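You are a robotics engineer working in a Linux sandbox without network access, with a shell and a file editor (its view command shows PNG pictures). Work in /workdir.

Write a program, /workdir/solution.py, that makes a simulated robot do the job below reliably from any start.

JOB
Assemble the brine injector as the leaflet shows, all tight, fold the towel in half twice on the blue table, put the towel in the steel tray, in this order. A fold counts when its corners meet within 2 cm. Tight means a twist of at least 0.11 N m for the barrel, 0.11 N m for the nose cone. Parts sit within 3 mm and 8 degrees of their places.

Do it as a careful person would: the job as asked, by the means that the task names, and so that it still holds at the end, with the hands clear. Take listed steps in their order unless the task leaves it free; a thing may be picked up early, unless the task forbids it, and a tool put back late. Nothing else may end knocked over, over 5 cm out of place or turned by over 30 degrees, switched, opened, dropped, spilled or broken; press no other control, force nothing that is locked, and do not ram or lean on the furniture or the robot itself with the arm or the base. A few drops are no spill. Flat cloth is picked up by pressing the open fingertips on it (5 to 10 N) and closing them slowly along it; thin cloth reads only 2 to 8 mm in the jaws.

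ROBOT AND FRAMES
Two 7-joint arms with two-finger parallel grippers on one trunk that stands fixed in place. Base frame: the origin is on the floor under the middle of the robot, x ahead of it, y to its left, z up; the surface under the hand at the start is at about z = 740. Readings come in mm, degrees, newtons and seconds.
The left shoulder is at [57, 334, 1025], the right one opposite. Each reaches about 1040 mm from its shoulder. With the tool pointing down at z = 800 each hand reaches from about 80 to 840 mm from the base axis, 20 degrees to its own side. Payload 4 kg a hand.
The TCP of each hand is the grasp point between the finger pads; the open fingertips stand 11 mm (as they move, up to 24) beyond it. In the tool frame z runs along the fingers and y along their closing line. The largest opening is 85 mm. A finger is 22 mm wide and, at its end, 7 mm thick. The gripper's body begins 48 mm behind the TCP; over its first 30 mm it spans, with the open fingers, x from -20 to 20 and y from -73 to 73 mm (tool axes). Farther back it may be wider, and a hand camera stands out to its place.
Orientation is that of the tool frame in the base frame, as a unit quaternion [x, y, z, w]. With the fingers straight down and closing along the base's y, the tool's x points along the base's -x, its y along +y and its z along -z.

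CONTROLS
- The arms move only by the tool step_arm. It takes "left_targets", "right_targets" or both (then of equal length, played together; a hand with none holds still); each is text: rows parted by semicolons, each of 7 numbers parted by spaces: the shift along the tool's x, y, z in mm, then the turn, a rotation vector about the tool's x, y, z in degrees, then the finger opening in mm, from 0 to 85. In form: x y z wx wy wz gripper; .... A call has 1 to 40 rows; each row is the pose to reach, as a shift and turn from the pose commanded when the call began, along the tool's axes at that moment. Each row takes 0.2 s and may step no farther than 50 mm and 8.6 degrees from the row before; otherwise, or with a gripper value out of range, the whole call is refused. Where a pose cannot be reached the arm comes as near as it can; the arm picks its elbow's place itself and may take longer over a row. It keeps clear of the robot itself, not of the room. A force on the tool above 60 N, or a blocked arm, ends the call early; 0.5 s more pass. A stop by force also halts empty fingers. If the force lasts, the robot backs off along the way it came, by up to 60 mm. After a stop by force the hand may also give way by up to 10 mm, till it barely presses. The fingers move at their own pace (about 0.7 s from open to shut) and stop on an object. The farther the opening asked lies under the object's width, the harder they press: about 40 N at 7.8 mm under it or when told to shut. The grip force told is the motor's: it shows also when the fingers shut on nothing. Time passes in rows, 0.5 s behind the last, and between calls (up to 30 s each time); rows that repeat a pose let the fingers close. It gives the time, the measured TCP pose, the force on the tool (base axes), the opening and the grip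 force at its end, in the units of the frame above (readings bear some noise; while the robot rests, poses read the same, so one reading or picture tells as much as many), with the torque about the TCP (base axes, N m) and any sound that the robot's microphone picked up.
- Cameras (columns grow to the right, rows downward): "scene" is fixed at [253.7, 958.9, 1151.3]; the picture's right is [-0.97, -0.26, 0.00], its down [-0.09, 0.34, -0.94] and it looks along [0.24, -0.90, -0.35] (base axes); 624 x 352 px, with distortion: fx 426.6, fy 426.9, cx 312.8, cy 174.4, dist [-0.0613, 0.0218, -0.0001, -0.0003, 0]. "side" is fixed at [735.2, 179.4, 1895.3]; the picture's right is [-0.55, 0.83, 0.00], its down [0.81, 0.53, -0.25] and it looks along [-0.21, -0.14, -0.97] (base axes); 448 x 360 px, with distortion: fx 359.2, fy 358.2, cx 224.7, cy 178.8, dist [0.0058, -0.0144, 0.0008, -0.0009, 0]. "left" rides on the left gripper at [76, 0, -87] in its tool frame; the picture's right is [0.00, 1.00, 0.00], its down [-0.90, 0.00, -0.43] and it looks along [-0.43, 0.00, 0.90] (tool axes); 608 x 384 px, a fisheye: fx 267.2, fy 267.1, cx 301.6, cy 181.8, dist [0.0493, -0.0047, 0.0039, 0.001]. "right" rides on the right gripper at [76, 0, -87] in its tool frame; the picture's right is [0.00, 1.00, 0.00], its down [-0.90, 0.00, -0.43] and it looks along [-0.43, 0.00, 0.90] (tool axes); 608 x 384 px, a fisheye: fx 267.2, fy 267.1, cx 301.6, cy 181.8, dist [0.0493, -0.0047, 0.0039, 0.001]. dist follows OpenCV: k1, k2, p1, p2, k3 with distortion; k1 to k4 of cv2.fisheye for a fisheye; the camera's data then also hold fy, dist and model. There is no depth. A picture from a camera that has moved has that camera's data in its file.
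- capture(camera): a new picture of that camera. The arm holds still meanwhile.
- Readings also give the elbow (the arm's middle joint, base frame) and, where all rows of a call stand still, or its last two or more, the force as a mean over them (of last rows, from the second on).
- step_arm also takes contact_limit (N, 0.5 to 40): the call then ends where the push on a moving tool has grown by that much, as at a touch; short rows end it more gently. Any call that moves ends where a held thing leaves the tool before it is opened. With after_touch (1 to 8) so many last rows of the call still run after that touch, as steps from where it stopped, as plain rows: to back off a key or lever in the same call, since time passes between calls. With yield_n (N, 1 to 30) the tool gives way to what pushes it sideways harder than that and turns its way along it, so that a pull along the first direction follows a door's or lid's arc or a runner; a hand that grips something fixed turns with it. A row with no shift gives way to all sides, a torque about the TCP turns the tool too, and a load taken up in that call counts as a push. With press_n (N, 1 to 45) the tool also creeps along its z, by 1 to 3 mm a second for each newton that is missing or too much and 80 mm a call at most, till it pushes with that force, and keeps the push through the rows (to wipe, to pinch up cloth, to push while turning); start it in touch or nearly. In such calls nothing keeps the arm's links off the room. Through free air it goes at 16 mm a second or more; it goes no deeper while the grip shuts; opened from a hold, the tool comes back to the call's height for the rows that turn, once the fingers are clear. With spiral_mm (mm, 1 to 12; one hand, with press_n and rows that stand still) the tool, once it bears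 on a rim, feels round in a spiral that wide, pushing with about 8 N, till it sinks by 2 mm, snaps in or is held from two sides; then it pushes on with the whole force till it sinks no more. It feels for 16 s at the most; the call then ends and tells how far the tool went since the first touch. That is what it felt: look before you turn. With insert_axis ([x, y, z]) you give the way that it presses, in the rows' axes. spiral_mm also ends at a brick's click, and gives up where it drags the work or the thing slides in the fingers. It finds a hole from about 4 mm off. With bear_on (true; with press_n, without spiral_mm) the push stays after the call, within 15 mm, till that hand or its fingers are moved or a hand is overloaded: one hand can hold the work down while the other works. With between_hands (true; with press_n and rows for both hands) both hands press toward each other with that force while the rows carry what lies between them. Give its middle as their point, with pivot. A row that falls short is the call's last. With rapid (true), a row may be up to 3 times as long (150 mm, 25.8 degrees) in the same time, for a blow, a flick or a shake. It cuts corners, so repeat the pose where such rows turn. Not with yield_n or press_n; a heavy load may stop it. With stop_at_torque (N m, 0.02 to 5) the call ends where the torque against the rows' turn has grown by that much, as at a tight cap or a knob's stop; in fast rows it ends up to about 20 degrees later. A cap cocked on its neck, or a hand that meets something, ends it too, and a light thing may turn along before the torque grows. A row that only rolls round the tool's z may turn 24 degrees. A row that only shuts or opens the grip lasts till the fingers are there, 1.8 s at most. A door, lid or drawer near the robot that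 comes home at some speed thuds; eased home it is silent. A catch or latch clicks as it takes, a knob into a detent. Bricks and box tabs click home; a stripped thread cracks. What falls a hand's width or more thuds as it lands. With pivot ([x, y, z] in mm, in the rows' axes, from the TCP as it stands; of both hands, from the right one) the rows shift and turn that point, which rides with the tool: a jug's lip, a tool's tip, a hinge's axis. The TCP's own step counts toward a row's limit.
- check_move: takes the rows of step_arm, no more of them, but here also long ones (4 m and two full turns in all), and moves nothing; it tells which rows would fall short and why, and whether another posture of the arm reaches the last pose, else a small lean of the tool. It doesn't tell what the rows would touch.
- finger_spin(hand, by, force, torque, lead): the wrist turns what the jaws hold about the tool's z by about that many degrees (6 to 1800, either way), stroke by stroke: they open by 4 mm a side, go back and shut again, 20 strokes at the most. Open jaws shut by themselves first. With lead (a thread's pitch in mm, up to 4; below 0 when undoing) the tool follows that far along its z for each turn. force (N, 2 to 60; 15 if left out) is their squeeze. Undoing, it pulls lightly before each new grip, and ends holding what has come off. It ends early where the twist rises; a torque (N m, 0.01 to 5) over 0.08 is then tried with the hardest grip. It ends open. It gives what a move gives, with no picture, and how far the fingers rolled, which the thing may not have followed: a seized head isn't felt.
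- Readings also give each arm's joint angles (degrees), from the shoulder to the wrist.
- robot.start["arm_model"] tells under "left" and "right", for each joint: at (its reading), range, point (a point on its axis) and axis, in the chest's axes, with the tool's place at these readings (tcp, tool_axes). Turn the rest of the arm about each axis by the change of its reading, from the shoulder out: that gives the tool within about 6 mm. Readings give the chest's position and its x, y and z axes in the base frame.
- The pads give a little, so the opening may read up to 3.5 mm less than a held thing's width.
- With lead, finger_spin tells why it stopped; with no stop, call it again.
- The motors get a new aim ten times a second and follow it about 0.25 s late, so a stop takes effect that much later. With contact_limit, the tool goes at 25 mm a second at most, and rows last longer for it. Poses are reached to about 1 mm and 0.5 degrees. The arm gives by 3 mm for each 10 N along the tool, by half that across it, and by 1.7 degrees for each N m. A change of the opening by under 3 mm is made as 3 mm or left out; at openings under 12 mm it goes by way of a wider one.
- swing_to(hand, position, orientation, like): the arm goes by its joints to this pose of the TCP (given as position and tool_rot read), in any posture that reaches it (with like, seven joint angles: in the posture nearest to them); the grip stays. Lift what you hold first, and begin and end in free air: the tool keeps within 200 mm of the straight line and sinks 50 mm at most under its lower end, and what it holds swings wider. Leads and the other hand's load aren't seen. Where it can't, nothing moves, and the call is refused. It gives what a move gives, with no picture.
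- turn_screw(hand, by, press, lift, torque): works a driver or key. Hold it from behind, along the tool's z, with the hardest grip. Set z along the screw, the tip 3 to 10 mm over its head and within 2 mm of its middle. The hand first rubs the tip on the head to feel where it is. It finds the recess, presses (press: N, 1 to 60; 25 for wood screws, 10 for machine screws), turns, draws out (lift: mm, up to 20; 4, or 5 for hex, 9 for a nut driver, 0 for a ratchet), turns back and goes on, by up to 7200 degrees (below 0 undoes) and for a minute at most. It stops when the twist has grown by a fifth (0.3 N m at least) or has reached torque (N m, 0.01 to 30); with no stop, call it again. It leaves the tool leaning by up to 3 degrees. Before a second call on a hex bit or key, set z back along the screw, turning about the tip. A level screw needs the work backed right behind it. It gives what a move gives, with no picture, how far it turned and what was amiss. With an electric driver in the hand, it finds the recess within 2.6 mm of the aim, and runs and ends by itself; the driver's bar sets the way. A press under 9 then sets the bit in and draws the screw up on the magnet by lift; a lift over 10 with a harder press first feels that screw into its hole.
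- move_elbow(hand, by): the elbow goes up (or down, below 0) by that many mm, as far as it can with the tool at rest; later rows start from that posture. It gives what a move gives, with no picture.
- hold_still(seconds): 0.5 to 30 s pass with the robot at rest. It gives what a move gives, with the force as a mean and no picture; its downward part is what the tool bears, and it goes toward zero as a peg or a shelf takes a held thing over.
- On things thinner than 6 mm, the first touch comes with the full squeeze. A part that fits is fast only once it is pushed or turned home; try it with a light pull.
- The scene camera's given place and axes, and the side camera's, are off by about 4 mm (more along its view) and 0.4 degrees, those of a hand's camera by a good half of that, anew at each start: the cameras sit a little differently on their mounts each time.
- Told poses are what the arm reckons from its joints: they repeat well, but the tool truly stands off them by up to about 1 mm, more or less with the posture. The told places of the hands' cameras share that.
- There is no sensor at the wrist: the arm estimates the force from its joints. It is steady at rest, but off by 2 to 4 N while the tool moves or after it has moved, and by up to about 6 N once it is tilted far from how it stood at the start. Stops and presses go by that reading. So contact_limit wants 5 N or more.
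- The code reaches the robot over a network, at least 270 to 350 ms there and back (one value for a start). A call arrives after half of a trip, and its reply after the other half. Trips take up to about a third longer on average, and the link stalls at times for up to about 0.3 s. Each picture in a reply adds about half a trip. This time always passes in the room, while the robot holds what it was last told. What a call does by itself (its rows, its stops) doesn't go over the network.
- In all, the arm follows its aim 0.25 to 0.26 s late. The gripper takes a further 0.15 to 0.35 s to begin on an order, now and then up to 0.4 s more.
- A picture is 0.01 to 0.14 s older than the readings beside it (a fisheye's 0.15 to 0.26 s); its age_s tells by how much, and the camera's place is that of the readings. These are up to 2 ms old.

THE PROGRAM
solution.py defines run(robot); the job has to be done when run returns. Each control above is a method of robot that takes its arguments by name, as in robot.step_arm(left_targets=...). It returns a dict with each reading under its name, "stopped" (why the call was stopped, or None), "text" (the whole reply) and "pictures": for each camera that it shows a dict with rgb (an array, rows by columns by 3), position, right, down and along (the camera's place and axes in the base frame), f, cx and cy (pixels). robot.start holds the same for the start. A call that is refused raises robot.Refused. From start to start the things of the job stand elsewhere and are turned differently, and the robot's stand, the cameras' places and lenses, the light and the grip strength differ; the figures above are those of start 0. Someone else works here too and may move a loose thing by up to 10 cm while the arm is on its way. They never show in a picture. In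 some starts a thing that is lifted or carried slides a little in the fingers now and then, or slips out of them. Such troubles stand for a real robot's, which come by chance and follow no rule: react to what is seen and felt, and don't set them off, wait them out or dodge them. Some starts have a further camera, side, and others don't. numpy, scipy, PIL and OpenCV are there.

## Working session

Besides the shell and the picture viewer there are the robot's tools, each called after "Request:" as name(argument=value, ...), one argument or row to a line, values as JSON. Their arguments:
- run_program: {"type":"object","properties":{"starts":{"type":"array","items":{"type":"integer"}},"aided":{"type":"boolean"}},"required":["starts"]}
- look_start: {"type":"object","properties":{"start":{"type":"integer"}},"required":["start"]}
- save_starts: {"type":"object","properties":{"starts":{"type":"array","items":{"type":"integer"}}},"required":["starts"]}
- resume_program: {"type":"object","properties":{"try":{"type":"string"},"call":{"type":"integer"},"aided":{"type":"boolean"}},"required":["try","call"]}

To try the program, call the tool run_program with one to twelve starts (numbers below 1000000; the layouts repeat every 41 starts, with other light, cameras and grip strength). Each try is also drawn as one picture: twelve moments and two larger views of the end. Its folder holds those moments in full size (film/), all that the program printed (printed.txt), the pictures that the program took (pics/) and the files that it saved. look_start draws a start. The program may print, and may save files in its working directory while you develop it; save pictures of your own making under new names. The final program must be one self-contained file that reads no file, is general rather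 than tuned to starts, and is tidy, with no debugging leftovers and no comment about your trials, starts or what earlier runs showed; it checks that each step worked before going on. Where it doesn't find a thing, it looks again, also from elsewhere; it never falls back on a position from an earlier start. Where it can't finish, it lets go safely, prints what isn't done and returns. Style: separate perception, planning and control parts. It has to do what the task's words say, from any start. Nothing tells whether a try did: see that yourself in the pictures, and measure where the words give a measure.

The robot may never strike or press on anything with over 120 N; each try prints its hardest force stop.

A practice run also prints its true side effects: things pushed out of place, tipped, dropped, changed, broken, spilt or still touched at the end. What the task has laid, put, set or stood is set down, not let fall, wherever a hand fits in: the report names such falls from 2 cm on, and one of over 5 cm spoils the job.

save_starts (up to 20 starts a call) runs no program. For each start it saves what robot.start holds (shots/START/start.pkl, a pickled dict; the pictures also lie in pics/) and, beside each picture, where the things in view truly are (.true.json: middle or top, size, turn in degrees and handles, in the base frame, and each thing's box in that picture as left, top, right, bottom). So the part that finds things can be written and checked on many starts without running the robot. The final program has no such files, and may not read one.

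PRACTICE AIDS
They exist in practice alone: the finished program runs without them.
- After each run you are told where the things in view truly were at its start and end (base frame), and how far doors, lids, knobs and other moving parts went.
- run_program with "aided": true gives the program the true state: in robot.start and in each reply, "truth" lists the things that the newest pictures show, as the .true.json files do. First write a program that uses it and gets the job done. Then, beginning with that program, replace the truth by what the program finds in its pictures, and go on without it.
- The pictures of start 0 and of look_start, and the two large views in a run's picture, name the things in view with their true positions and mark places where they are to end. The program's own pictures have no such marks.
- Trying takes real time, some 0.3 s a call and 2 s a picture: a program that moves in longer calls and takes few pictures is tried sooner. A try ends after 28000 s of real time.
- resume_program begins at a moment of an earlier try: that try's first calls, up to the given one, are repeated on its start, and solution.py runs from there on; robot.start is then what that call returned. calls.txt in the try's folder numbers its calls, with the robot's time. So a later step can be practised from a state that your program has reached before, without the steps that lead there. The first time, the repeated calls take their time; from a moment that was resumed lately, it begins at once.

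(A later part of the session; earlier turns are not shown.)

```bash
cd /workdir; cat src/h_plan.py src/h_plan2.py
```

```text
# ---------------------------------------------------------------------------
# Planning: room for the arms
# ---------------------------------------------------------------------------

@functools.lru_cache(maxsize=64)
def hand_balls(opening):
    """The hand as rows of (x, y, z, radius) in the tool frame."""
    half, tip = opening / 2, fingertip(opening)
    knuckle = np.linspace((16, -80), (half + 8, tip - 42), 4)
    coupler = np.linspace((half + 25, tip - 47), (57 + opening / 10, -68 - opening / 5), 3)
    side = np.concatenate([
        lattice((-11, -5.5, 0, 5.5, 11), (half, half + 6.8), [tip], [0]),
        lattice((-7.8, -2.6, 2.6, 7.8), [half + 3.4], tip - vec(4, 10, 17, 25, 33), [3.4]),
        lattice((-4, 4), [half + 7], tip - vec(11.5, 19, 27, 35), [5.5]),
        lattice((-6, 6), half + vec(9, 16, 25), [tip - 43], [8]),
        [(x, y, z, 6) for x in (-13, 0, 13) for y, z in knuckle],
        [(x, y, z, 9) for x in (-5, 5) for y, z in coupler],
        [(0, 10, -64, 16), (0, 24, -82, 21), (52, 27, -155, 22)]])
    middle = [(0, 0, -64, 16), (0, 0, -126, 43), (0, 0, -165, 42), (0, 0, -205, 48), (0, 0, -255, 48),
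              (0, 0, -309, 52), (82, 0, -99, 26), (55, 0, -112, 18), (52, 0, -155, 22)]
    return np.concatenate([side, side * [1, -1, 1, 1], middle])


def placed(balls, p, R):
    """The balls at each of several poses."""
    centres = balls[:, :3] @ R.transpose(0, 2, 1) + p[:, None]
    return np.concatenate([centres, np.broadcast_to(balls[:, 3:], centres.shape[:2] + (1,))], -1)


def placed_at(balls, poses):
    return placed(balls, np.array([pose.p for pose in poses]), np.array([pose.R for pose in poses]))


def link_balls(skeleton):
    """Upper arm and forearm as balls, for rows of (shoulder, elbow, wrist)."""
    shares = np.linspace(0.2, 1, 6)[:, None]
    centres = np.concatenate([skeleton[:, [i]] + shares * (skeleton[:, [i + 1]] - skeleton[:, [i]]) for i in (0, 1)], 1)
    return np.concatenate([centres, np.full(centres.shape[:2] + (1,), 58.0)], -1)


def gaps(balls, bodies, limit=50.0):
    """Each ball's distance from the nearest of the bodies, up to a limit."""
    x, y, z, radii = np.ascontiguousarray(balls.reshape(-1, 4).T)
    result, reach = np.full(len(radii), float(limit)), radii + limit
    for body in bodies:
        corners = body.pose @ body.shape.vertices
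        near = np.flatnonzero(z - reach < corners[:, 2].max())
        for values, low, high in zip((x, y), corners.min(0), corners.max(0)):
            near = near[np.abs(values[near] - (low + high) / 2) < (high - low) / 2 + reach[near]]
        if len(near):
            distances = body.distance(np.stack([x[near], y[near], z[near]], -1)) - radii[near]
            result[near] = np.minimum(result[near], distances)
    return result.reshape(balls.shape[:-1])


class Arm:
    """One arm as last read. Its load is a body in the tool frame; its mount corrects the camera's told pose."""

    def __init__(self, start, name):
        self.name, self.kinematics = name, Kinematics(start, name)
        self.opening, self.load, self.mount = 85.0, None, Pose(np.zeros(3))
        self.bound_for = []
        self.read(start)

    def read(self, reply):
        self.pose = Pose(reply[self.name + "_position"], Rotation.from_quat(reply[self.name + "_tool_rot"]).as_matrix())
        self.joints = np.array(reply[self.name + "_joint angles"], float)
        self.force = np.array(reply[self.name + "_ft_force"], float)
        self.width = float(reply[self.name + "_gripper_width"])

    @contextlib.contextmanager
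    def imagined(self, pose, joints, bound_for=()):
        """Let the arm count as standing elsewhere for a while."""
        real, self.pose, self.joints, self.bound_for = (self.pose, self.joints, self.bound_for), pose, joints, bound_for
        try:
            yield
        finally:
            self.pose, self.joints, self.bound_for = real

    def balls(self):
        """The hand and its load in the tool frame."""
        hand = hand_balls(self.width)
        if self.load is None:
            return hand
        points = self.load.pose @ self.load.shape.samples(14)
        return np.concatenate([hand, np.pad(points, ((0, 0), (0, 1)))])

    def bulk(self, poses, joints, opening):
        """The whole arm, coarsely, at each of these poses."""
        side = opening / 2
        hand = np.concatenate([hand_balls(opening)[-8:], lattice([0], (-1, 1), [0], [0]) * (side + 8) + (0, 0, 2, 22),
                               lattice([0], (-1, 1), (-70, -32), [30]) * (1, 28 + side / 3, 1, 1)])
        return np.concatenate([placed_at(hand, poses), link_balls(self.kinematics.forward(joints)[2])], 1)

    def claimed(self):
        """The room that the arm takes up where it is and where it is bound for."""
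        return self.bulk(*zip((self.pose, self.joints), *self.bound_for), self.width).reshape(-1, 4)

    def sweep(self, start, end, step):
        """Tool positions, tool orientations and skeletons on the way through the joints between two (pose, joints)."""
        shares = spaced(0, 1, step / max(np.abs(end[1] - start[1]).max(), 16))[:, None]
        p, R, skeleton = self.kinematics.forward(start[1] + shares * (end[1] - start[1]))
        errors = [rotvec(R[i].T @ stop[0].R) for i, stop in ((0, start), (-1, end))]
        return (p + (1 - shares) * (start[0].p - p[0]) + shares * (end[0].p - p[-1]),
                R @ from_rotvec((1 - shares) * errors[0] + shares * errors[1]), skeleton)


def apart(balls, others):
    """For each row of both, the least distance between two sets of balls."""
    distances = np.linalg.norm(balls[:, :, None, :3] - others[:, None, :, :3], axis=-1)
    return (distances - balls[:, :, None, 3] - others[:, None, :, 3]).min((1, 2))


class Planner:
    """Finds postures and ways for the arms among the things that are known."""

    MARGIN = 28.0

    def __init__(self, arms, things):
        self.arms, self.things = arms, things

    def obstacles(self, *ignoring):
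        return [body for name, body in self.things.items() if name not in ("table top", *ignoring)]

    def room(self, arm, balls, *ignoring):
        """For each placing of the balls, their least distance from the things and from the other arm."""
        coarse = balls[:, (balls[0, :, 3] > 15) | (np.arange(balls.shape[1]) % 9 == 0)]
        return np.min([gaps(balls, self.obstacles(*ignoring)).min(-1),
                       *(apart(coarse, other.claimed()[None]) for other in self.arms if other is not arm)], axis=0)

    def postures(self, arm, poses):
        """For each pose the best posture whose links stay clear, and its cost."""
        joints, cost = arm.kinematics.postures(poses)
        cost = cost + np.abs(joints - arm.joints).max(-1) / 200
        rows, order = np.arange(len(poses)), np.argsort(cost, axis=1)
        best, least = joints[rows, order[:, 0]], np.full(len(poses), np.inf)
        for rank in (0, 3, 6, 10, 15):
            pending = rows[np.isinf(least) & np.isfinite(cost[rows, order[:, rank]])]
            if len(pending):
                tried = joints[pending, order[pending, rank]]
                clear = self.room(arm, link_balls(arm.kinematics.forward(tried)[2])) > 15
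                best[pending[clear]] = tried[clear]
                least[pending[clear]] = cost[pending[clear], order[pending[clear], rank]]
        return best, least

    def posture(self, arm, poses):
        """Joint angles for each of these neighbouring poses, all in one posture with the links clear, and its cost."""
        joints, cost = arm.kinematics.postures(poses)
        cost = np.where(np.abs(np.diff(joints, axis=0)).max((0, 2)) < 60, cost.max(0), np.inf)
        for best in np.argsort(cost)[[0, 3, 6, 10, 15]]:
            if np.isfinite(cost[best]) and gaps(link_balls(arm.kinematics.forward(joints[:, best])[2]), self.obstacles()).min() > 15:
                return joints[:, best], float(cost[best])
        return None, np.inf

    def swing_is_clear(self, arm, start, end):
        """Whether the way through the joints between two (pose, joints) keeps the margin, bar at its ends."""
        p, R, skeleton = arm.sweep(start, end, 4)
        balls = np.concatenate([placed(arm.balls(), p, R), link_balls(skeleton)], 1)
        room = self.room(arm, balls)
        needed = np.full(len(room), self.MARGIN)
        for i in (0, -1):
            moved = np.linalg.norm(balls[:, :-12, :3] - balls[i, :-12, :3], axis=-1).max(1)
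            needed = np.minimum(needed, room[i] - 2 + 0.15 * np.maximum(moved - 25, 0))
        return bool((room >= needed).all())

    def free_stops(self, arm, start, poses):
        """Those of the poses that lie in free air and that the arm can swing to in much the same posture."""
        options, cost = arm.kinematics.postures(poses)
        change = np.abs(options - start[1]).max(-1)
        rows, best = np.arange(len(poses)), (cost + change / 8).argmin(1)
        usable = np.isfinite(cost[rows, best]) & (change[rows, best] < 75) & (self.room(arm, placed_at(arm.balls(), poses)) > 15)
        stops = [(poses[i], options[i, best[i]]) for i in rows[usable]]
        return [stop for stop in stops if self.swing_is_clear(arm, start, stop)]

    def ways_out(self, arm, start):
        """Ways from a (pose, joints) up into free air, as lists of such stops."""
        pose, shoulder = start[0], arm.kinematics.shoulder
        inward = unit((shoulder - pose.p) * [1, 1, 0])
        ways = (Z, Z + 0.6 * inward, Z - pose.R[:, 2] / 2, Z + 1.5 * inward, *(Z + turn(Z, a) @ inward for a in (-55, 55)))
        stops = self.free_stops(arm, start, [pose.shifted(lift * way) for lift in (50, 110, 180, 260) for way in ways])
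        found = [[start]] + [[start, stop] for stop in stops]
        hubs = [Pose(vec(x, share * shoulder[1], z), pose.R) for x, z in ((380, 1170), (480, 1100)) for share in (0.3, 1.2)]
        highest = max(found, key=lambda way: way[-1][0].p[2])
        return found + [highest + [hub] for hub in self.free_stops(arm, highest[-1], hubs)]

    def route(self, arm, goal, posture):
        """Stops (pose, joints) that lead to the goal, or None."""
        start, end = (arm.pose, arm.joints), (goal, posture)
        if self.swing_is_clear(arm, start, end):
            return self.split(arm, start, end)

        def length(pair):
            return sum(40 + norm(b[0].p - a[0].p) for a, b in itertools.pairwise(pair[0] + pair[1][::-1]))

        pairs = sorted(itertools.product(self.ways_out(arm, start), self.ways_out(arm, end)), key=length)
        for up, over in pairs[1:40] + pairs[40::5] + pairs[-12:]:
            if self.swing_is_clear(arm, up[-1], over[-1]):
                return [stop for leg in itertools.pairwise(up + over[::-1]) for stop in self.split(arm, *leg)]
        return None

    def split(self, arm, start, end):
        """Stops along a swing, so that no piece strays far from its straight line."""
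        joints = np.linspace(start[1], end[1], 9)
        p, R, _ = arm.kinematics.forward(joints)
        stray = np.linalg.norm(p - np.linspace(p[0], p[-1], 9), axis=1).max()
        if stray < 150 and p[:, 2].min() > min(p[0, 2], p[-1, 2]) - 35:
            return [end]
        middle = (Pose(p[4], R[4]), joints[4])
        return self.split(arm, start, middle) + self.split(arm, middle, end)

    def rows_for(self, arm, stops):
        """The way through these stops as (pose, joints) a row apart, or None where elbow or wrist have to be led."""
        rows = []
        for start, end in itertools.pairwise([(arm.pose, arm.joints), *stops]):
            p, R, skeleton = arm.sweep(start, end, 2)
            if start[1][5] * end[1][5] < 200 or gaps(link_balls(skeleton[::3])[:, :-2], self.obstacles(), 60).min() < 60:
                return None
            poses = [Pose(*pair) for pair in zip(p, R)]
            progress = np.cumsum([0] + [max(a.gap(b) / vec(47, 8.2)) + 1e-6 for a, b in itertools.pairwise(poses)])
            for place in np.interp(spaced(0, progress[-1], 1)[1:], progress, np.arange(len(poses))):
                i = min(int(place), len(poses) - 2)
                rows.append((poses[i].towards(poses[i + 1], place - i), start[1] + place / (len(poses) - 1) * (end[1] - start[1])))
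        return rows

    def rows_for_both(self, goals):
        """Rows that take both arms to their (pose, joints) at the same time, or None."""
        tracks = {}
        for arm, goal in goals.items():
            stops = Planner([arm], self.things).route(arm, *goal)
            tracks[arm] = stops and self.rows_for(arm, stops)
        if not all(tracks.values()):
            return None
        for delays in ((0, 0), (0, 5), (5, 0), (0, 12), (12, 0)):
            rows = {arm: [(arm.pose, arm.joints)] * (1 + delay) + track for delay, (arm, track) in zip(delays, tracks.items())}
            rows = {arm: track + track[-1:] * (max(map(len, rows.values())) - len(track)) for arm, track in rows.items()}
            room = apart(*(arm.bulk(*zip(*track), arm.width) for arm, track in rows.items()))
            if room.min() > min(self.MARGIN, room[0] - 3, room[-1] - 3):
                return {arm: track[1:] for arm, track in rows.items()}
        return None

    def best_of(self, arm, poses, costs=0.0, margin=15.0):
        """The cheapest of these poses that the arm can take, as (pose, joints), or None."""
        joints, cost = self.postures(arm, poses)
        cost = cost + costs
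        usable = np.flatnonzero(np.isfinite(cost))
        if not len(usable):
            return None
        room = self.room(arm, placed_at(arm.balls(), [poses[i] for i in usable]))
        cost = np.where(room > margin, cost[usable] + np.maximum(1 - room / 40, 0), np.inf)
        best = usable[cost.argmin()]
        return (poses[best], joints[best]) if np.isfinite(cost.min()) else None


def viewpoint(target, distance, R, above=8.0):
    """The tool pose, turned as R, whose camera has the target so many degrees above the middle of its picture."""
    return Pose(target - distance * (R @ CAMERA.R @ turn(X, above) @ Z) - R @ CAMERA.p, R)


def unseen(points, pose, bodies):
    """The share of the points that these bodies hide from the camera of a hand at this pose."""
    return hidden(points, pose @ CAMERA.p, bodies).mean()


def through(poses, counts):
    """Poses on the straight lines between these, so many on each."""
    return [a.towards(b, (i + 1) / count) for (a, b), count in zip(itertools.pairwise(poses), counts) for i in range(count)]


def paces(paths, step, turn_by):
    """How many steps each leg takes where several paths are run in the same time."""
    needs = [[max(a.gap(b) / vec(step, turn_by)) for a, b in itertools.pairwise(path)] for path in paths]
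    return np.maximum(np.ceil(np.max(needs, axis=0)), 1).astype(int)


# ---------------------------------------------------------------------------
# Planning: how to hold a part
# ---------------------------------------------------------------------------

@dataclasses.dataclass(eq=False)
class Hold:
    tool: Pose  # in the part's frame
    width: float
    slant: tuple  # (azimuth, tilt) of the fingers against the part's axis
    backoff: float  # how far the open hand draws back till it is clear of the part
    cost: float


@dataclasses.dataclass
class Access:
    """The hand at a part, where it takes it up or lets it go."""

    hold: Hold
    part: Pose
    opening: float
    cost: float
    joints: np.ndarray = None  # rows: at the part, drawn back, lifted

    @property
    def tool(self):
        return self.part @ self.hold.tool

    @property
    def back(self):
        return self.tool @ Pose(-self.hold.backoff * Z)


def shortfall(value, enough):
    """From 1 at nothing to 0 at enough."""
    return np.maximum(1 - value / enough, 0) ** 2


@functools.cache
def holds_of(part):
    """The ways in which the pads get a fair hold of a part."""
    holds = {}
    tilts = (0, 12, 24, 35, 45, 55, 70, 90, 110, 135)[:8 if part.either_way_up else 10]
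    for grip in part.grips:
        tip, line = fingertip(grip.width), lattice([0], [grip.wing], spaced(grip.low, grip.high, 0.5))
        azimuths = (90, 270) if grip.wing else range(0, 360, 30) if part.wings else (0,)
        spots = lattice(np.linspace(grip.high, grip.low, 5), (0, -7, 7), (2, 3.5, 5, 8, 12, 18))
        for slant in itertools.product(azimuths, {sign * tilt for tilt in tilts for sign in (1, -1)}):
            R = down(*slant)
            for height, aside, depth in spots:
                tool = Pose(vec(0, grip.wing, height) - R @ vec(aside, 0, tip - depth), R)
                local = tool.inverse() @ line
                touched = local[(np.abs(local[:, 0]) < 10) & (local[:, 2] < tip - 1) & (local[:, 2] > tip - 35)]
                key = (grip, slant, *np.rint(tool.p @ R / min(1.5, (grip.high - grip.low) / 7)))
                if len(touched) < 7 or key in holds:
                    continue
                x, _, z = touched.mean(0)
                cost = (3 * shortfall(len(touched) / 2, 12) + shortfall(len(touched) / 2, 26) + (x / 8) ** 2
                        + max(tip - z - 16, 0) / 4 + abs(slant[1]) / 40 + 4 * (grip is not part.grips[0]))
                backoff = np.clip(tip - (tool.inverse() @ part.shape.vertices)[:, 2].min() + 25, 45, 95)
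                holds[key] = Hold(tool, grip.width, slant, backoff, cost)
        for key in [key for key in holds if key[0] is grip]:
            balls = placed_at(hand_balls(grip.width + 2), [holds[key].tool])[0]
            if (part.shape.distance(balls[:, :3]) - balls[:, 3] * np.where(balls[:, 3] > 5, 1.15, 1)).min() < 0.5:
                del holds[key]
    return list(holds.values())


def likenesses(part, pose, either_way=True):
    """The poses in which a part looks the same; the first has its y level."""
    if part.wings:
        return [pose @ Pose(np.zeros(3), turn(Z, spin)) for spin in (0, 180)]
    poses = [pose] + [pose @ Pose(part.shape.height * Z, turn(Y, 180))] * (part.either_way_up and either_way)
    return [one @ Pose(np.zeros(3), turn(Z, bearing(one.R[2]) + spin)) for one in poses for spin in range(0, 360, 15)]


class Station:
    """One end of a transfer: the poses a part may have there, and how far it is lifted from them."""

    LEVELS = ("table", "board")

    def __init__(self, planner, arm, part, poses, lift, costs=0.0, ignoring=()):
        self.planner, self.arm, self.poses, self.lift = planner, arm, poses, lift
        self.ignoring, self.costs = (part.name, *ignoring), np.zeros(len(poses)) + costs
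        self.p, self.R = np.array([pose.p for pose in poses]), np.array([pose.R for pose in poses])
        self.guesses = {}

    def guess(self, holds):
        """For each hold and pose a first guess of the cost, from the arm's reach and the table alone."""
        fresh = {hold.slant: hold for hold in sorted(holds, key=lambda hold: -hold.cost) if hold.slant not in self.guesses}
        for slant, hold in fresh.items():
            tools = [pose @ hold.tool for pose in self.poses]
            spans = np.array([norm(t.p - self.arm.kinematics.hand * t.R[:, 2] - self.arm.kinematics.shoulder) for t in tools])
            usable = np.flatnonzero((spans < 760) & (self.R[:, 2] @ hold.tool.R[:, 2] < 0.3))
            cost = np.full(len(tools), np.inf)
            if len(usable):
                cost[usable] = np.minimum(self.arm.kinematics.postures([tools[i] for i in usable])[1].min(1), 8)
            self.guesses[slant] = cost + self.costs + self.skew(self.R @ hold.tool.R)
        lowest = [self.p[:, 2] + ((hold.tool @ hand_balls(hold.width)[:, :3]) @ self.R[:, 2].T - hand_balls(hold.width)[:, 3:]).min(0)
                  for hold in holds]
        return np.where(np.array(lowest) > TABLE_Z + 1, [self.guesses[hold.slant] for hold in holds], np.inf)

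    @staticmethod
    def skew(R):
        """What it costs that the fingers don't close on a level line."""
        return (R[:, 2, 1] / 0.25) ** 2

    def crowding(self, hold, opening, p, R, shifts):
        """What it costs that the hand comes near things, at these poses and shifted from them."""
        balls = hand_balls(opening) + np.outer(hand_balls(opening)[:, 3] > 20, (0, 0, 0, 7))
        balls = np.concatenate([placed(balls, p + shift, R) for shift in shifts], 1)
        levels = gaps(balls, [self.planner.things[name] for name in self.LEVELS if name in self.planner.things], 6).min(1)
        others = gaps(balls, self.planner.obstacles(*self.LEVELS, *self.ignoring), 8).min(1)
        return np.where((levels > 1) & (others > 1.2), 2 * shortfall(levels, 6) + 4 * shortfall(others, 8), np.inf)

    def best(self, hold, guesses):
        """The cheapest access with this hold, or None."""
        rows = np.flatnonzero(np.isfinite(guesses))
        p, R = self.p[rows] + self.R[rows] @ hold.tool.p, self.R[rows] @ hold.tool.R
        cost = self.crowding(hold, hold.width, p, R, [rise * Z for rise in (0, min(15, self.lift), self.lift / 2, self.lift)])
        rows, p, R, cost = (values[np.isfinite(cost)] for values in (rows, p, R, cost))
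        if not len(rows):
            return None
        back = [-way * R[:, :, 2] for way in (0, 10, 22, hold.backoff)]
        openings = np.minimum(hold.width + vec(13, 6), 85)
        spread = np.array([self.crowding(hold, opening, p, R, back) + extra for opening, extra in zip(openings, (0, 1.5))])
        cost = cost + spread.min(0) + self.skew(R)
        for i in np.argsort(cost + guesses[rows])[:4]:
            access = Access(hold, self.poses[rows[i]], openings[spread[:, i].argmin()], cost[i] + self.costs[rows[i]])
            if np.isfinite(cost[i]):
                access.joints, strain = self.planner.posture(self.arm, [access.tool, access.back, access.tool.shifted(self.lift * Z)])
                if np.isfinite(strain):
                    return dataclasses.replace(access, cost=access.cost + strain)
        return None


def plan_transfer(holds, stations):
    """The cheapest accesses to the stations that share one hold, or None."""
    guesses = [station.guess(holds) for station in stations]
    bounds = np.array([hold.cost for hold in holds]) + sum(guess.min(1) for guess in guesses)
    best, least, patience = None, np.inf, 40
    for i in np.argsort(bounds):
        patience -= best is not None
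        if bounds[i] >= least - 0.2 or not patience:
            break
        accesses = []
        for station, guess in zip(stations, guesses):
            if None not in accesses:
                accesses.append(station.best(holds[i], guess[i]))
        cost = np.inf if None in accesses else holds[i].cost + sum(access.cost for access in accesses)
        if cost < least:
            best, least = accesses, cost
    return best, least


def pick_station(planner, arm, part, pose):
    poses = likenesses(part, pose)
    return Station(planner, arm, part, poses, lift=40)


def seat_pose(part, stand, height):
    return stand.pose @ Pose(vec(part.place, 0, height))


def matched(part, old, new):
    """Of the poses in which the part looks as at the new one, that nearest to the old."""
    if part.wings:
        return min(likenesses(part, new), key=lambda pose: old.gap(pose)[1])
    axis = new.R[:, 2] * (np.sign(new.R[:, 2] @ old.R[:, 2]) if part.either_way_up else 1)
    R = align(old.R[:, 2], axis) @ old.R
    return Pose(new @ part.shape.middle - R @ part.shape.middle, R)


def seat_station(planner, arm, part):
    pose = seat_pose(part, planner.things["stand"], part.seat + part.slide)
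    return Station(planner, arm, part, likenesses(part, pose, False), lift=part.entry - part.seat - part.slide + 35)
```

```bash
cd /workdir; cat src/i_control.py exp/e5.py exp/dbg.py exp/e4.py
```

```text
# ---------------------------------------------------------------------------
# Control: moves and pictures
# ---------------------------------------------------------------------------

class Trouble(Exception):
    """A step did not go as planned."""


class Rig:
    """The robot, with its two arms and what is known of the things round it."""

    def __init__(self, robot):
        self.robot, self.reply = robot, robot.start
        self.left, self.right = self.arms = Arm(robot.start, "left"), Arm(robot.start, "right")
        self.things = {"table": TABLE}
        self.planner = Planner(self.arms, self.things)
        self.table_colours = {}

    def call(self, control, **arguments):
        try:
            self.reply = getattr(self.robot, control)(**arguments)
        except self.robot.Refused as refusal:
            raise Trouble(f"{control} was refused: {refusal}") from None
        for arm in self.arms:
            arm.read(self.reply)
        return self.reply["stopped"]

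    def view(self, arm, picture):
        view = View(picture, self.table_colours.get(arm.name))
        self.table_colours.setdefault(arm.name, view.table_colour)
        view.pose = view.pose @ arm.mount
        view.hiding = [Body(hand_shape(a.width), a.pose) for a in self.arms]
        return view

    def look(self, arm):
        return self.view(arm, self.robot.capture(camera=arm.name)["pictures"][arm.name])

    @staticmethod
    def rows(arm, track):
        steps = [(arm.pose.inverse() @ pose, opening) for pose, opening in track]
        return "; ".join(" ".join(f"{value:.2f}" for value in (*step.p, *rotvec(step.R), opening)) for step, opening in steps)

    def play(self, tracks, **options):
        """Run rows of (pose, opening), given for each arm that moves. Returns why they were stopped, or None."""
        for first in range(0, len(next(iter(tracks.values()))), 40):
            targets = {}
            for arm, track in tracks.items():
                targets[arm.name + "_targets"] = self.rows(arm, track[first:first + 40])
                arm.opening = track[first:first + 40][-1][1]
            stopped = self.call("step_arm", **targets, **options)
            if stopped:
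                return stopped
        return None

    def in_reach(self, tracks):
        targets = {arm.name + "_targets": self.rows(arm, track[::-math.ceil(len(track) / 40)][::-1]) for arm, track in tracks.items()}
        try:
            text = self.robot.check_move(**targets)["text"]
        except self.robot.Refused:
            return False
        return "every row is in reach" in text and "fall short" not in text

    def glide(self, ways, openings):
        """Run each arm through its rows of (pose, joints), if they are in reach; tells whether it was done."""
        tracks = {arm: [(pose, openings.get(arm) or arm.opening) for pose, _ in way + way[-1:]] for arm, way in ways.items()}
        if not self.in_reach(tracks):
            return False
        stopped = self.play(tracks)
        if stopped:
            raise Trouble(f"an arm was stopped on its way: {stopped}")
        return all(max(arm.pose.gap(way[-1][0])) < 5 for arm, way in ways.items())

    def follow(self, paths, step=35.0, rest=1, **options):
        """Move each arm on straight lines through the poses of its path, all in the same time."""
        paths = {arm: [arm.pose, *path] for arm, path in paths.items()}
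        counts = paces(paths.values(), step, 7.5)
        return self.play({arm: [(pose, arm.opening) for pose in through(path, counts) + path[-1:] * rest]
                          for arm, path in paths.items()}, **options)

    def line(self, arm, *path, **options):
        return self.follow({arm: path}, **options)

    def shift(self, arm, shift, **options):
        return self.line(arm, arm.pose.shifted(shift), **options)

    def feel(self, arm, goal, step=1.5, limit=6.0):
        """Move slowly towards the goal; tells whether something was touched on the way."""
        return bool(self.line(arm, goal, step=step, rest=0, contact_limit=limit))

    def set_opening(self, arm, opening, pace=85.0):
        count = max(1, math.ceil(abs(opening - arm.opening) / pace))
        self.play({arm: [(arm.pose, value) for value in np.linspace(arm.opening, opening, count + 1)[1:]]})

    def travel(self, arm, goal, posture=None, opening=None):
        """Go through free air to a pose, round whatever is known to stand in the way."""
        if posture is None:
            joints, cost = self.planner.postures(arm, [goal])
            if np.isinf(cost[0]):
                raise Trouble(f"the {arm.name} arm does not reach {goal.p.round()}")
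            posture = joints[0]
        stops = self.planner.route(arm, goal, posture)
        if stops is None:
            raise Trouble(f"the {arm.name} arm has no clear way to {goal.p.round()}")
        rows, opening, before = self.planner.rows_for(arm, stops), arm.opening if opening is None else opening, arm.pose
        if rows and self.glide({arm: rows}, {arm: opening}):
            return
        for pose, joints in stops if arm.pose is before else self.planner.route(arm, goal, posture) or stops[-1:]:
            if max(arm.pose.gap(pose)) > 0.3 and self.call(
                    "swing_to", hand=arm.name, position=pose.p.tolist(), like=joints.tolist(),
                    orientation=Rotation.from_matrix(pose.R).as_quat().tolist()):
                raise Trouble(f"the {arm.name} arm was stopped on its way: {self.reply['stopped']}")
        if abs(opening - arm.opening) > 2:
            self.set_opening(arm, opening)

    def travel_both(self, goals, openings):
        """Take both arms to their (pose, joints): at once where they can, else in an order that leaves each a way."""
        rows = self.planner.rows_for_both(goals)
        if rows and self.glide(rows, openings):
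            return
        for first, second in itertools.permutations(self.arms):
            if self.planner.route(first, *goals[first]):
                with first.imagined(*goals[first]):
                    possible = self.planner.route(second, *goals[second])
                if possible:
                    for arm in (first, second):
                        self.travel(arm, *goals[arm], openings.get(arm))
                    return
        raise Trouble("the arms are in each other's way")

    def other(self, arm):
        return self.right if arm is self.left else self.left

    def lead(self, arm, goal, opening, places, ahead=()):
        """Take an arm to its (pose, joints) while the other goes to one of its places, clear of the stops ahead too.

        The places are given by a function that returns poses and their costs."""
        other = self.other(arm)
        with arm.imagined(*goal, ahead):
            place = self.planner.best_of(other, *places(), 25)
        if place is None:
            raise Trouble(f"there is no place for the {other.name} arm")
        self.travel_both({arm: goal, other: place}, {arm: opening})

    def choice(self, arm, poses, costs=0.0):
        """The cheapest of these poses as (pose, joints), wherever the other arm is now."""
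        goal = Planner([arm], self.things).best_of(arm, poses, costs)
        if goal is None:
            raise Trouble(f"the {arm.name} arm has no pose near {poses[0].p.round()}")
        return goal

    def travel_to_best(self, arm, poses, costs=0.0, margin=15.0, opening=None):
        """Go to the cheapest of these poses that there is a way to."""
        costs = np.zeros(len(poses)) + costs
        for _ in range(4):
            best = self.planner.best_of(arm, poses, costs, margin)
            if best is None:
                break
            if self.planner.route(arm, *best):
                return self.travel(arm, *best, opening)
            costs[[max(best[0].gap(pose)) < 35 for pose in poses]] = np.inf
        raise Trouble(f"the {arm.name} arm has no way to {poses[0].p.round()}")
BEARER = dict(zip(PARTS, ['stand', 'plunger', 'plunger', 'plunger', 'plunger', 'piston', 'barrel', 'nose cone', 'needle', 'stand']))
def tb(n):
    t = TRUTH[n]; return '%s t%d y%d z%s' % (t['centre'], t['tilt'], t['yaw'], t['foot_top_z'])
def truth_scene(rig):
    T = TRUTH; th = rig.things; t = np.array(T['blue table']['top'])
    th['table top'] = Body(TABLE_TOP, Pose(t)); th['stand'] = Body(STAND, Pose(t + [-50, 245, 0]), colour='white')
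    b = T['drying board']; th['board'] = Body(BOARD, on_table(*b['centre'][:2], b['yaw'] + 90))
    th['towel'] = Body(Shape(Box((-130, -130, 0), (130, 130, 70))), on_table(*T['towel']['centre'][:2]))
    for n in PART:
        if n in T: th[n] = true_body(n)
def opening_scene(robot):
    robot = Spy(robot); rig = robot.rig = Rig(robot); L, R = rig.arms
    V = [rig.view(a, robot.start['pictures'][a.name]) for a in rig.arms]
    table, _ = locate_table(V)
    rig.things['lid'] = Body(Shape(Box((0, -600, 0), (340, 500, 265))), table)
    TAG[0] = 'over'
    for i, (arm, y) in enumerate(((L, 330), (R, -170))):
        poses = [Pose(vec(table.p[0] + dx, table.p[1] + y, 1065), down(yaw, pitch)) for dx in (-30, -80, -130, -200) for yaw in (160, 180, 200) for pitch in (-20, -30)]
        rig.travel_to_best(arm, poses, np.arange(len(poses)) / 12)
        V.append(rig.look(arm))
        arm.mount = camera_mount(V[i::2], arm.width)
        for v in V[i::2]: v.pose = v.pose @ arm.mount
    del rig.things['lid']
    rig.things.update({n: b for n, (b, sc) in find_furniture(V).items()})
    return robot, rig
def close_look(rig, arm, body, avoid=None):
    C = [(yaw, pitch, d) for yaw in range(0, 360, 20) for pitch in (0, -20, 20, -40, -60) for d in (170, 210)]
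    poses = [viewpoint(body.middle, d, down(yaw, pitch), 4) for yaw, pitch, d in C]
    pts = body.pose @ body.shape.samples(15); obst = [b for n, b in rig.things.items() if b is not body and n not in ('table', 'table top', 'board')]
    obst = [b for b in obst if norm(b.middle - body.middle) < 120 + b.shape.extent]
    cost = np.array([(d - 170) / 40 + 6 * unseen(pts[::max(1, len(pts) // 12)], P, obst) + (0 if avoid is None else abs(angle_between(P @ CAMERA.p - body.middle, avoid @ CAMERA.p - body.middle) - 45) / 12 + avoid.gap(P)[1] / 60) for P, (yaw, pitch, d) in zip(poses, C)])
    rig.travel_to_best(arm, poses, cost)
    return rig.look(arm)
def park(rig):
    S = rig.things['stand'].pose
    rig.travel_to_best(rig.right, [Pose(S @ vec(x, -300, 210), down(yaw, -65)) for x in (-60, -120) for yaw in (-75, -90, -105, -120)])
def take(rig, part, station):
    L = rig.left; th = rig.things
    def plan():
        best, c = plan_transfer(holds_of(part), [pick_station(rig.planner, L, part, th[part.name].pose), station()])
        if best is None: raise Trouble('no plan')
        log('plan', part.name, best[0].hold.slant, 'cost %.1f' % c, 'hold', best[0].hold.tool.p, 'open', best[0].opening, best[1].opening, 'place z', best[1].tool.R[:, 2], 'y', best[1].tool.R[:, 1])
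        return best
    TAG[0] = part.name + ' look'
    pick, place = plan()
    views = [close_look(rig, L, th[part.name], pick.back)]
    for attempt in range(4):
        if norm(true_body(part.name).middle - th[part.name].middle) > 10:
            log('MOVED'); th[part.name] = true_body(part.name); pick, place = plan(); views = [close_look(rig, L, th[part.name], pick.back)]
        rig.travel(L, pick.back, pick.joints[1])
        if abs(L.opening - pick.opening) > 2: rig.set_opening(L, pick.opening)
        views.append(rig.look(L))
        if norm(true_body(part.name).middle - th[part.name].middle) > 10: continue
        body, score = recognise(part, views[-2:], th[part.name].middle, th, 12)
        log('seen', body.middle, body.axis, 'score %.2f' % score, 'truth', tb(part.name))
        new = matched(part, pick.part, body.pose); gap = pick.part.gap(new)
        th[part.name] = body
        if gap[0] < 3.5 and gap[1] < 7: pick.part = new; break
        pick, place = plan()
    TAG[0] = part.name + ' pick'
    rig.line(L, pick.back)
    rig.line(L, pick.tool @ Pose(-8 * Z), step=5, rest=0, contact_limit=8)
    rig.feel(L, pick.tool, 1.0)
    rig.line(L, pick.tool)
    rig.set_opening(L, 0)
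    L.load = part.at(L.pose.inverse() @ pick.part); del th[part.name]
    rig.line(L, L.pose.shifted(40 * Z), step=8)
    if abs(L.width - pick.hold.width) > 4: raise Trouble('width %.1f' % L.width)
    return place
def helper_in(rig, target):
    L, R = rig.arms
    C = [(yaw, pitch, d) for yaw in range(-150, -29, 15) for pitch in (-85, -72, -60) for d in (235, 275, 320)]
    poses = [viewpoint(target, d, down(yaw, pitch), 15) for yaw, pitch, d in C]
    pts = np.concatenate([L.pose @ L.load.pose @ L.load.shape.samples(15)[::3], target + 4 * Lathe.CIRCLE[::6]])
    obst = [Body(hand_shape(L.width), L.pose), rig.things['stand'], rig.things['leaflet']]
    own = (L.pose @ CAMERA.p - target) * [1, 1, 0]
    cost = np.array([(d - 235) / 50 + (pitch + 85) / 30 + 6 * unseen(pts, P, obst) + 1.5 * (unit((P.p - target) * [1, 1, 0]) @ unit(own)) ** 2 for P, (yaw, pitch, d) in zip(poses, C)])
    rig.travel_to_best(R, poses, cost, 25)
def carry_in(rig, part, place):
    L, R = rig.arms; th = rig.things; S = th['stand']
    rise = part.entry - part.seat - part.slide
    want = place.part.shifted((rise + 8) * Z)
    rig.travel(L, want.shifted(27 * Z) @ L.load.pose.inverse(), place.joints[2])
    rig.line(L, want @ L.load.pose.inverse(), step=10)
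    TAG[0] = part.name + ' align'
    L.bound_for = [(place.tool, place.joints[0]), (place.back, place.joints[1])]
    helper_in(rig, want.p); L.bound_for = []
    for it in range(3):
        views = [rig.look(L), rig.look(R)]
        held, target, sup, _ = line_up(part, part.at(L.pose @ L.load.pose, frame=L.pose), BEARER[part], views, th)
        d = held.pose.inverse() @ (L.pose @ L.load.pose)
        L.load = part.at(L.pose.inverse() @ held.pose)
        top = target.pose @ (vec(part.place, 0, part.entry) if BEARER[part] == 'stand' else target.shape.height * Z)
        goal = Pose(top + 6 * Z, want.R)
        log('align', 'held', held.middle, held.axis, 'change', d.p, rotvec(d.R), 'top', top, target.axis, 'off', (goal.p - held.pose.p), 'sup', np.round(sup, 2).tolist(), 'truth', tb(part.name))
        off = held.pose.gap(goal)
        rig.line(L, goal @ L.load.pose.inverse(), step=4, rest=2)
        if norm((goal.p - held.pose.p)[:2]) < 0.4 and off[1] < 1: break
    return top
def insert(rig, part, place, top):
    L, R = rig.arms; th = rig.things; S = th['stand']
    def bottom(): return (L.pose @ L.load.pose).p[2] - TABLE_Z
    def to(z, **kw):
        r = rig.feel(L, L.pose.shifted((z - bottom()) * Z), **kw); log('   bottom at %.1f' % bottom()); return r
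    TAG[0] = part.name + ' insert'
    stop = to(part.entry - 5, step=1.0)
    if stop: rig.look(R); rig.look(L)
    if not stop and bottom() > part.seat + part.slide + 12: stop = to(part.seat + part.slide + 8, step=4, limit=7)
    if not stop: stop = to(part.seat + part.slide - (0 if part.slide > 10 else 6 + part.slide), step=1.0)
    if part.joint == 'push' or (stop and bottom() > part.seat + part.slide + 12):
        for lim in (10, 10, 10) if part.joint == 'push' else (6,):
            to(bottom() - 14, step=0.6, limit=lim); rig.call('hold_still', seconds=0.5)
    rig.look(R); log('in', tb(part.name))
    if L.force[2] > 8: rig.shift(L, 0.25 * (L.force[2] - 3) * Z, step=2)
    rig.set_opening(L, place.opening, 4)
    rig.line(L, L.pose @ Pose(-place.hold.backoff * Z), step=10)
    L.load = None
    TAG[0] = part.name + ' done'
    rig.look(R); rig.look(L); log('DONE', part.name, tb(part.name))
    th[part.name] = true_body(part.name)
def screw(rig, part):
    L, R = rig.arms; th = rig.things
    park(rig)
    holds = [h for h in holds_of(part) if h.slant[1] == 0 and abs(h.tool.p[0]) < 1]
    pose = Pose(th[part.name].middle - part.shape.middle)
    (a,), c = plan_transfer(holds, [Station(rig.planner, L, part, likenesses(part, pose, False), 10)])
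    log('screw hold', a.hold.tool.p, a.opening)
    rig.travel(L, a.back, a.joints[1]); rig.set_opening(L, a.opening)
    rig.line(L, a.tool, step=4, contact_limit=6)
    TAG[0] = part.name + ' screw'
    for i in range(5):
        rig.call('finger_spin', hand='left', by=720, force=15, torque=0.16, lead=2); log('SPIN', rig.reply['text'][-50:], L.joints)
        rig.look(R); log(tb(part.name))
        if 'twist' in rig.reply['text'] and i > 0: break
    rig.line(L, L.pose.shifted(45 * Z), step=10)
    rig.look(R); log('SCREWED', part.name, tb(part.name)); th[part.name] = true_body(part.name)
def run(robot):
    robot, rig = opening_scene(robot); L, R = rig.arms; th = rig.things
    try:
        for n in PART:
            if n in TRUTH: th[n] = true_body(n)
        th['towel'] = Body(Shape(Box((-130, -130, 0), (130, 130, 70))), on_table(*TRUTH['towel']['centre'][:2]))
        park(rig); TAG[0] = 'stand'; V = []
        for yaw in (230, 130):
            rig.travel_to_best(L, [viewpoint(th['stand'].pose @ vec(-10, 0, 35), d, down(yaw + dy, pitch)) for d in (215, 240) for dy in (-15, 0, 15) for pitch in (0, -15, 15)]); V.append(rig.look(L))
        th['stand'], sup = refine(th['stand'], V, (5, 5, 1.5, 0, 0, 2), [th[n] for n in PART if n in th], (5, 3, 2, 1.5)); log('stand', th['stand'].pose.p, bearing(th['stand'].pose.R[:, 0]), sup)
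        for n in PART:
            if n in TRUTH: th[n] = true_body(n)
        spots = [vec(x, y, 770) for x in range(400, 620, 20) for y in range(100, 560, 20)]
        spot = max(spots, key=lambda p: min(b.distance(p[None])[0] for n, b in th.items() if n not in ('table', 'table top')))
        rig.travel_to_best(L, [Pose(spot + 30 * Z, down(yaw)) for yaw in range(0, 360, 30)])
        for w in (40, 14):
            rig.set_opening(L, w); rig.line(L, Pose(spot * [1, 1, 0] + (745 + fingertip(w)) * Z, L.pose.R), step=8)
            rig.feel(L, L.pose.shifted(-12 * Z), 0.4); rig.call('hold_still', seconds=0.5); log('TOUCH', w, L.width, 'tip z', L.pose.p[2] - fingertip(L.width), L.force)
            rig.shift(L, 30 * Z, step=10)
        for part in PARTS:
            log('=====', part.name)
            place = take(rig, part, lambda: seat_station(rig.planner, L, part))
            top = carry_in(rig, part, place)
            insert(rig, part, place, top)
            if part.joint == 'screw': screw(rig, part)
            park(rig)
    except Exception:
        log('FAIL', traceback.format_exc())


# ---- practice only ----
import pickle, time, traceback
np.set_printoptions(precision=1, suppress=True, linewidth=170)
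LOG = open('log.txt', 'w')
TRUTH = {}
COUNT = [0]
TAG = ['']
PART = {p.name: p for p in PARTS}
def log(*a): print(*a, file=LOG, flush=True)
def take_truth(r):
    for t in r.get('truth') or []:
        TRUTH[{'steel tray': 'tray'}.get(t['name'], t['name'])] = t
class Spy:
    def __init__(self, robot):
        self.robot, self.start, self.Refused = robot, robot.start, robot.Refused
        self.last = robot.start; self.n = 0; self.rig = None
        take_truth(robot.start)
        pickle.dump(robot.start, open('start.pkl', 'wb'))
    def __getattr__(self, name):
        def call(**kw):
            t0 = self.last.get('t', 0)
            try:
                r = getattr(self.robot, name)(**kw)
            except self.robot.Refused as e:
                log('REFUSED', name, {k: v for k, v in kw.items() if 'targets' not in k}, e); raise
            self.n += 1
            take_truth(r)
            if name == 'capture' and kw['camera'] == 'scene': pass
            elif name == 'capture':
                COUNT[0] += 1
                state = {k: v for k, v in self.last.items() if k not in ('pictures', 'text', 'truth', 'arm_model')}
                extra = {}
                if self.rig:
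                    extra = dict(things={k: (b.pose.p, b.pose.R) for k, b in self.rig.things.items()},
                                 mounts={a.name: (a.mount.p, a.mount.R) for a in self.rig.arms},
                                 loads={a.name: a.load and (a.load.pose.p, a.load.pose.R) for a in self.rig.arms},
                                 table=dict(self.rig.table_colours))
                f = 'v%03d_%s_%s.pkl' % (COUNT[0], kw['camera'], TAG[0].replace(' ', '-'))
                pickle.dump({'pic': r['pictures'][kw['camera']], 'state': state, 'truth': r.get('truth'), **extra}, open(f, 'wb'))
                log('  #%d %s' % (self.n, f))
            elif name == 'check_move':
                if 'every row is in reach' not in r['text']: log('  #%d check' % self.n, r['text'][:300])
            elif 'left_position' in r:
                dq = max(np.abs(np.array(r[h + '_joint angles']) - self.last[h + '_joint angles']).max() for h in ('left', 'right'))
                self.last = r
                hands = [h for h in ('left', 'right') if kw.get('hand') == h or h + '_targets' in kw] or ['left']
                text = [l for l in r['text'].split('\n') if l and not l.startswith(('t:', 'left_', 'right_', 'chest', 'truth')) and 'joints allow a turn' not in l]
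                opts = {k: v for k, v in kw.items() if 'targets' not in k and k not in ('hand', 'position', 'orientation', 'like')}
                log('  #%d %s t=%.1f' % (self.n, name, r['t']), *['%s %s F%s w%.1f' % (h[0], np.array(r[h + '_position']), np.array(r[h + '_ft_force']), r[h + '_gripper_width']) for h in hands],
                    opts or '', 'rows %d' % (1 + [v for k, v in kw.items() if 'targets' in k][0].count(';')) if name == 'step_arm' else '', 'q%d' % dq, ' '.join(text)[:400], ('dq %.0f' % np.abs(np.array(r[kw['hand'] + '_joint angles']) - kw['like']).max()) if 'like' in kw else '')
            return r
        return call
def true_body(name):
    t = TRUTH[name]; shape = PART[name].shape
    yaw = t['yaw'] + (90 if name in ('plunger', 'winged cap') else 0)
    R = turn(Z, yaw) @ turn(Y, t['tilt'])
    p = resting(PART[name], t['centre'], R, max(740, t['foot_top_z'][0])); q = Pose(np.array(t['centre']) - R @ shape.middle, R)
    return PART[name].at(p if abs(p.p[2] - q.p[2]) < 1.1 else q)
def run(robot):
    robot = Spy(robot); rig = robot.rig = Rig(robot); L, R = rig.arms
    V = [rig.view(a, robot.start['pictures'][a.name]) for a in rig.arms]
    table, _ = locate_table(V)
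    rig.things['lid'] = Body(Shape(Box((0, -600, 0), (340, 500, 265))), table)
    TAG[0] = 'over'
    for arm, y in ((L, 330), (R, -170)):
        poses = [Pose(vec(table.p[0] + dx, table.p[1] + y, 1065), down(yaw, pitch)) for dx in (-30, -80, -130, -200) for yaw in (160, 180, 200) for pitch in (-20, -30)]
        try:
            rig.travel(arm, *rig.planner.best_of(arm, poses, np.arange(len(poses)) / 12))
        except Exception as e: log('FAIL', repr(e))
        V.append(rig.look(arm))
    del rig.things['lid']
    tray, _ = locate_slab(V, 'white', (-127, -107), (127, 107), 20, np.arange(-90, 90, 6))
    for v in V: v.hiding.append(Body(Shape(Box((-120, -100, 0), (120, 100, 20))), tray)); del v.open_to_view
    leaf, sc = locate_leaflet(V); log('leaf', leaf.p, bearing(leaf.R[:, 0]), sc)
    rig.things['leaflet'] = Body(Shape(Box((0, -215, -15), (300, 215, 8))), leaf @ Pose(np.zeros(3), LEAFLET_LEAN))
    S = np.array(TRUTH['blue table']['top']) + [-50, 245, 0]
    rig.things['stand'] = Body(STAND, Pose(S))
    def go(arm, poses, costs=0.0):
        best = rig.planner.best_of(arm, poses, costs)
        if best is None: log('FAIL no pose', TAG[0]); return False
        try: rig.travel(arm, *best); return True
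        except Trouble as e: log('FAIL', TAG[0], e); return False
    rig.things['tall'] = Body(Shape(Box((-340, 50, 0), (200, 615, 135))), table)
    TAG[0] = 'park'; go(R, [Pose(vec(x, -400, 1000), down(yaw)) for x in (400, 500) for yaw in (150, 180, 210)])
    for x in (20, -130, -270):
        TAG[0] = 'survey'
        C = [(yaw, pitch, d) for yaw in (165, 180, 195) for pitch in (0, -10, -20, -30, -40) for d in (300, 340, 380)]
        if go(L, [viewpoint(table @ vec(x, 360, 0), d, down(yaw, pitch), 14) for yaw, pitch, d in C], np.array([abs(p + 10) / 20 + (d - 300) / 60 for _, p, d in C])): rig.look(L)
    del rig.things['tall']
    for n in SHAPES:
        if n in TRUTH: rig.things[n] = true_body(n)
    TAG[0] = 'stand'
    for yaw in (250, 160, 70):
        if go(L, [viewpoint(S + [-10, 0, 35], d, down(yaw + dy, pitch)) for d in (215, 240) for dy in (-15, 0, 15) for pitch in (0, -15, 15)]): rig.look(L)
    for n in SHAPES:
        if n not in rig.things: continue
        TAG[0] = n; b = rig.things[n]
        C = [(yaw, pitch, d) for yaw in range(0, 360, 20) for pitch in (0, -20, 20, -40, 40) for d in (165, 200)]
        if go(L, [viewpoint(b.middle, d, down(yaw, pitch), 2) for yaw, pitch, d in C], np.array([abs(p) / 25 + (d - 165) / 40 for _, p, d in C])):
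            rig.look(L)
            P = L.pose
            if go(L, [P.shifted(P.R @ vec(dx, dy, -dz)) for dy in (-75, 75) for dx, dz in ((-45, 0), (-45, 30), (-45, 60))]): rig.look(L)
    TAG[0] = 'helper'
    go(L, [Pose(vec(450, 500, 1000), down(yaw)) for yaw in range(0, 360, 30)])
    for yaw in (-90, -120):
        if go(R, [viewpoint(S + [0, 0, 110], d, down(yaw + dy, pitch), 18) for d in (210, 240) for dy in (-10, 0, 10) for pitch in (-55, -65, -75)]): rig.look(R)
    log('done')
```

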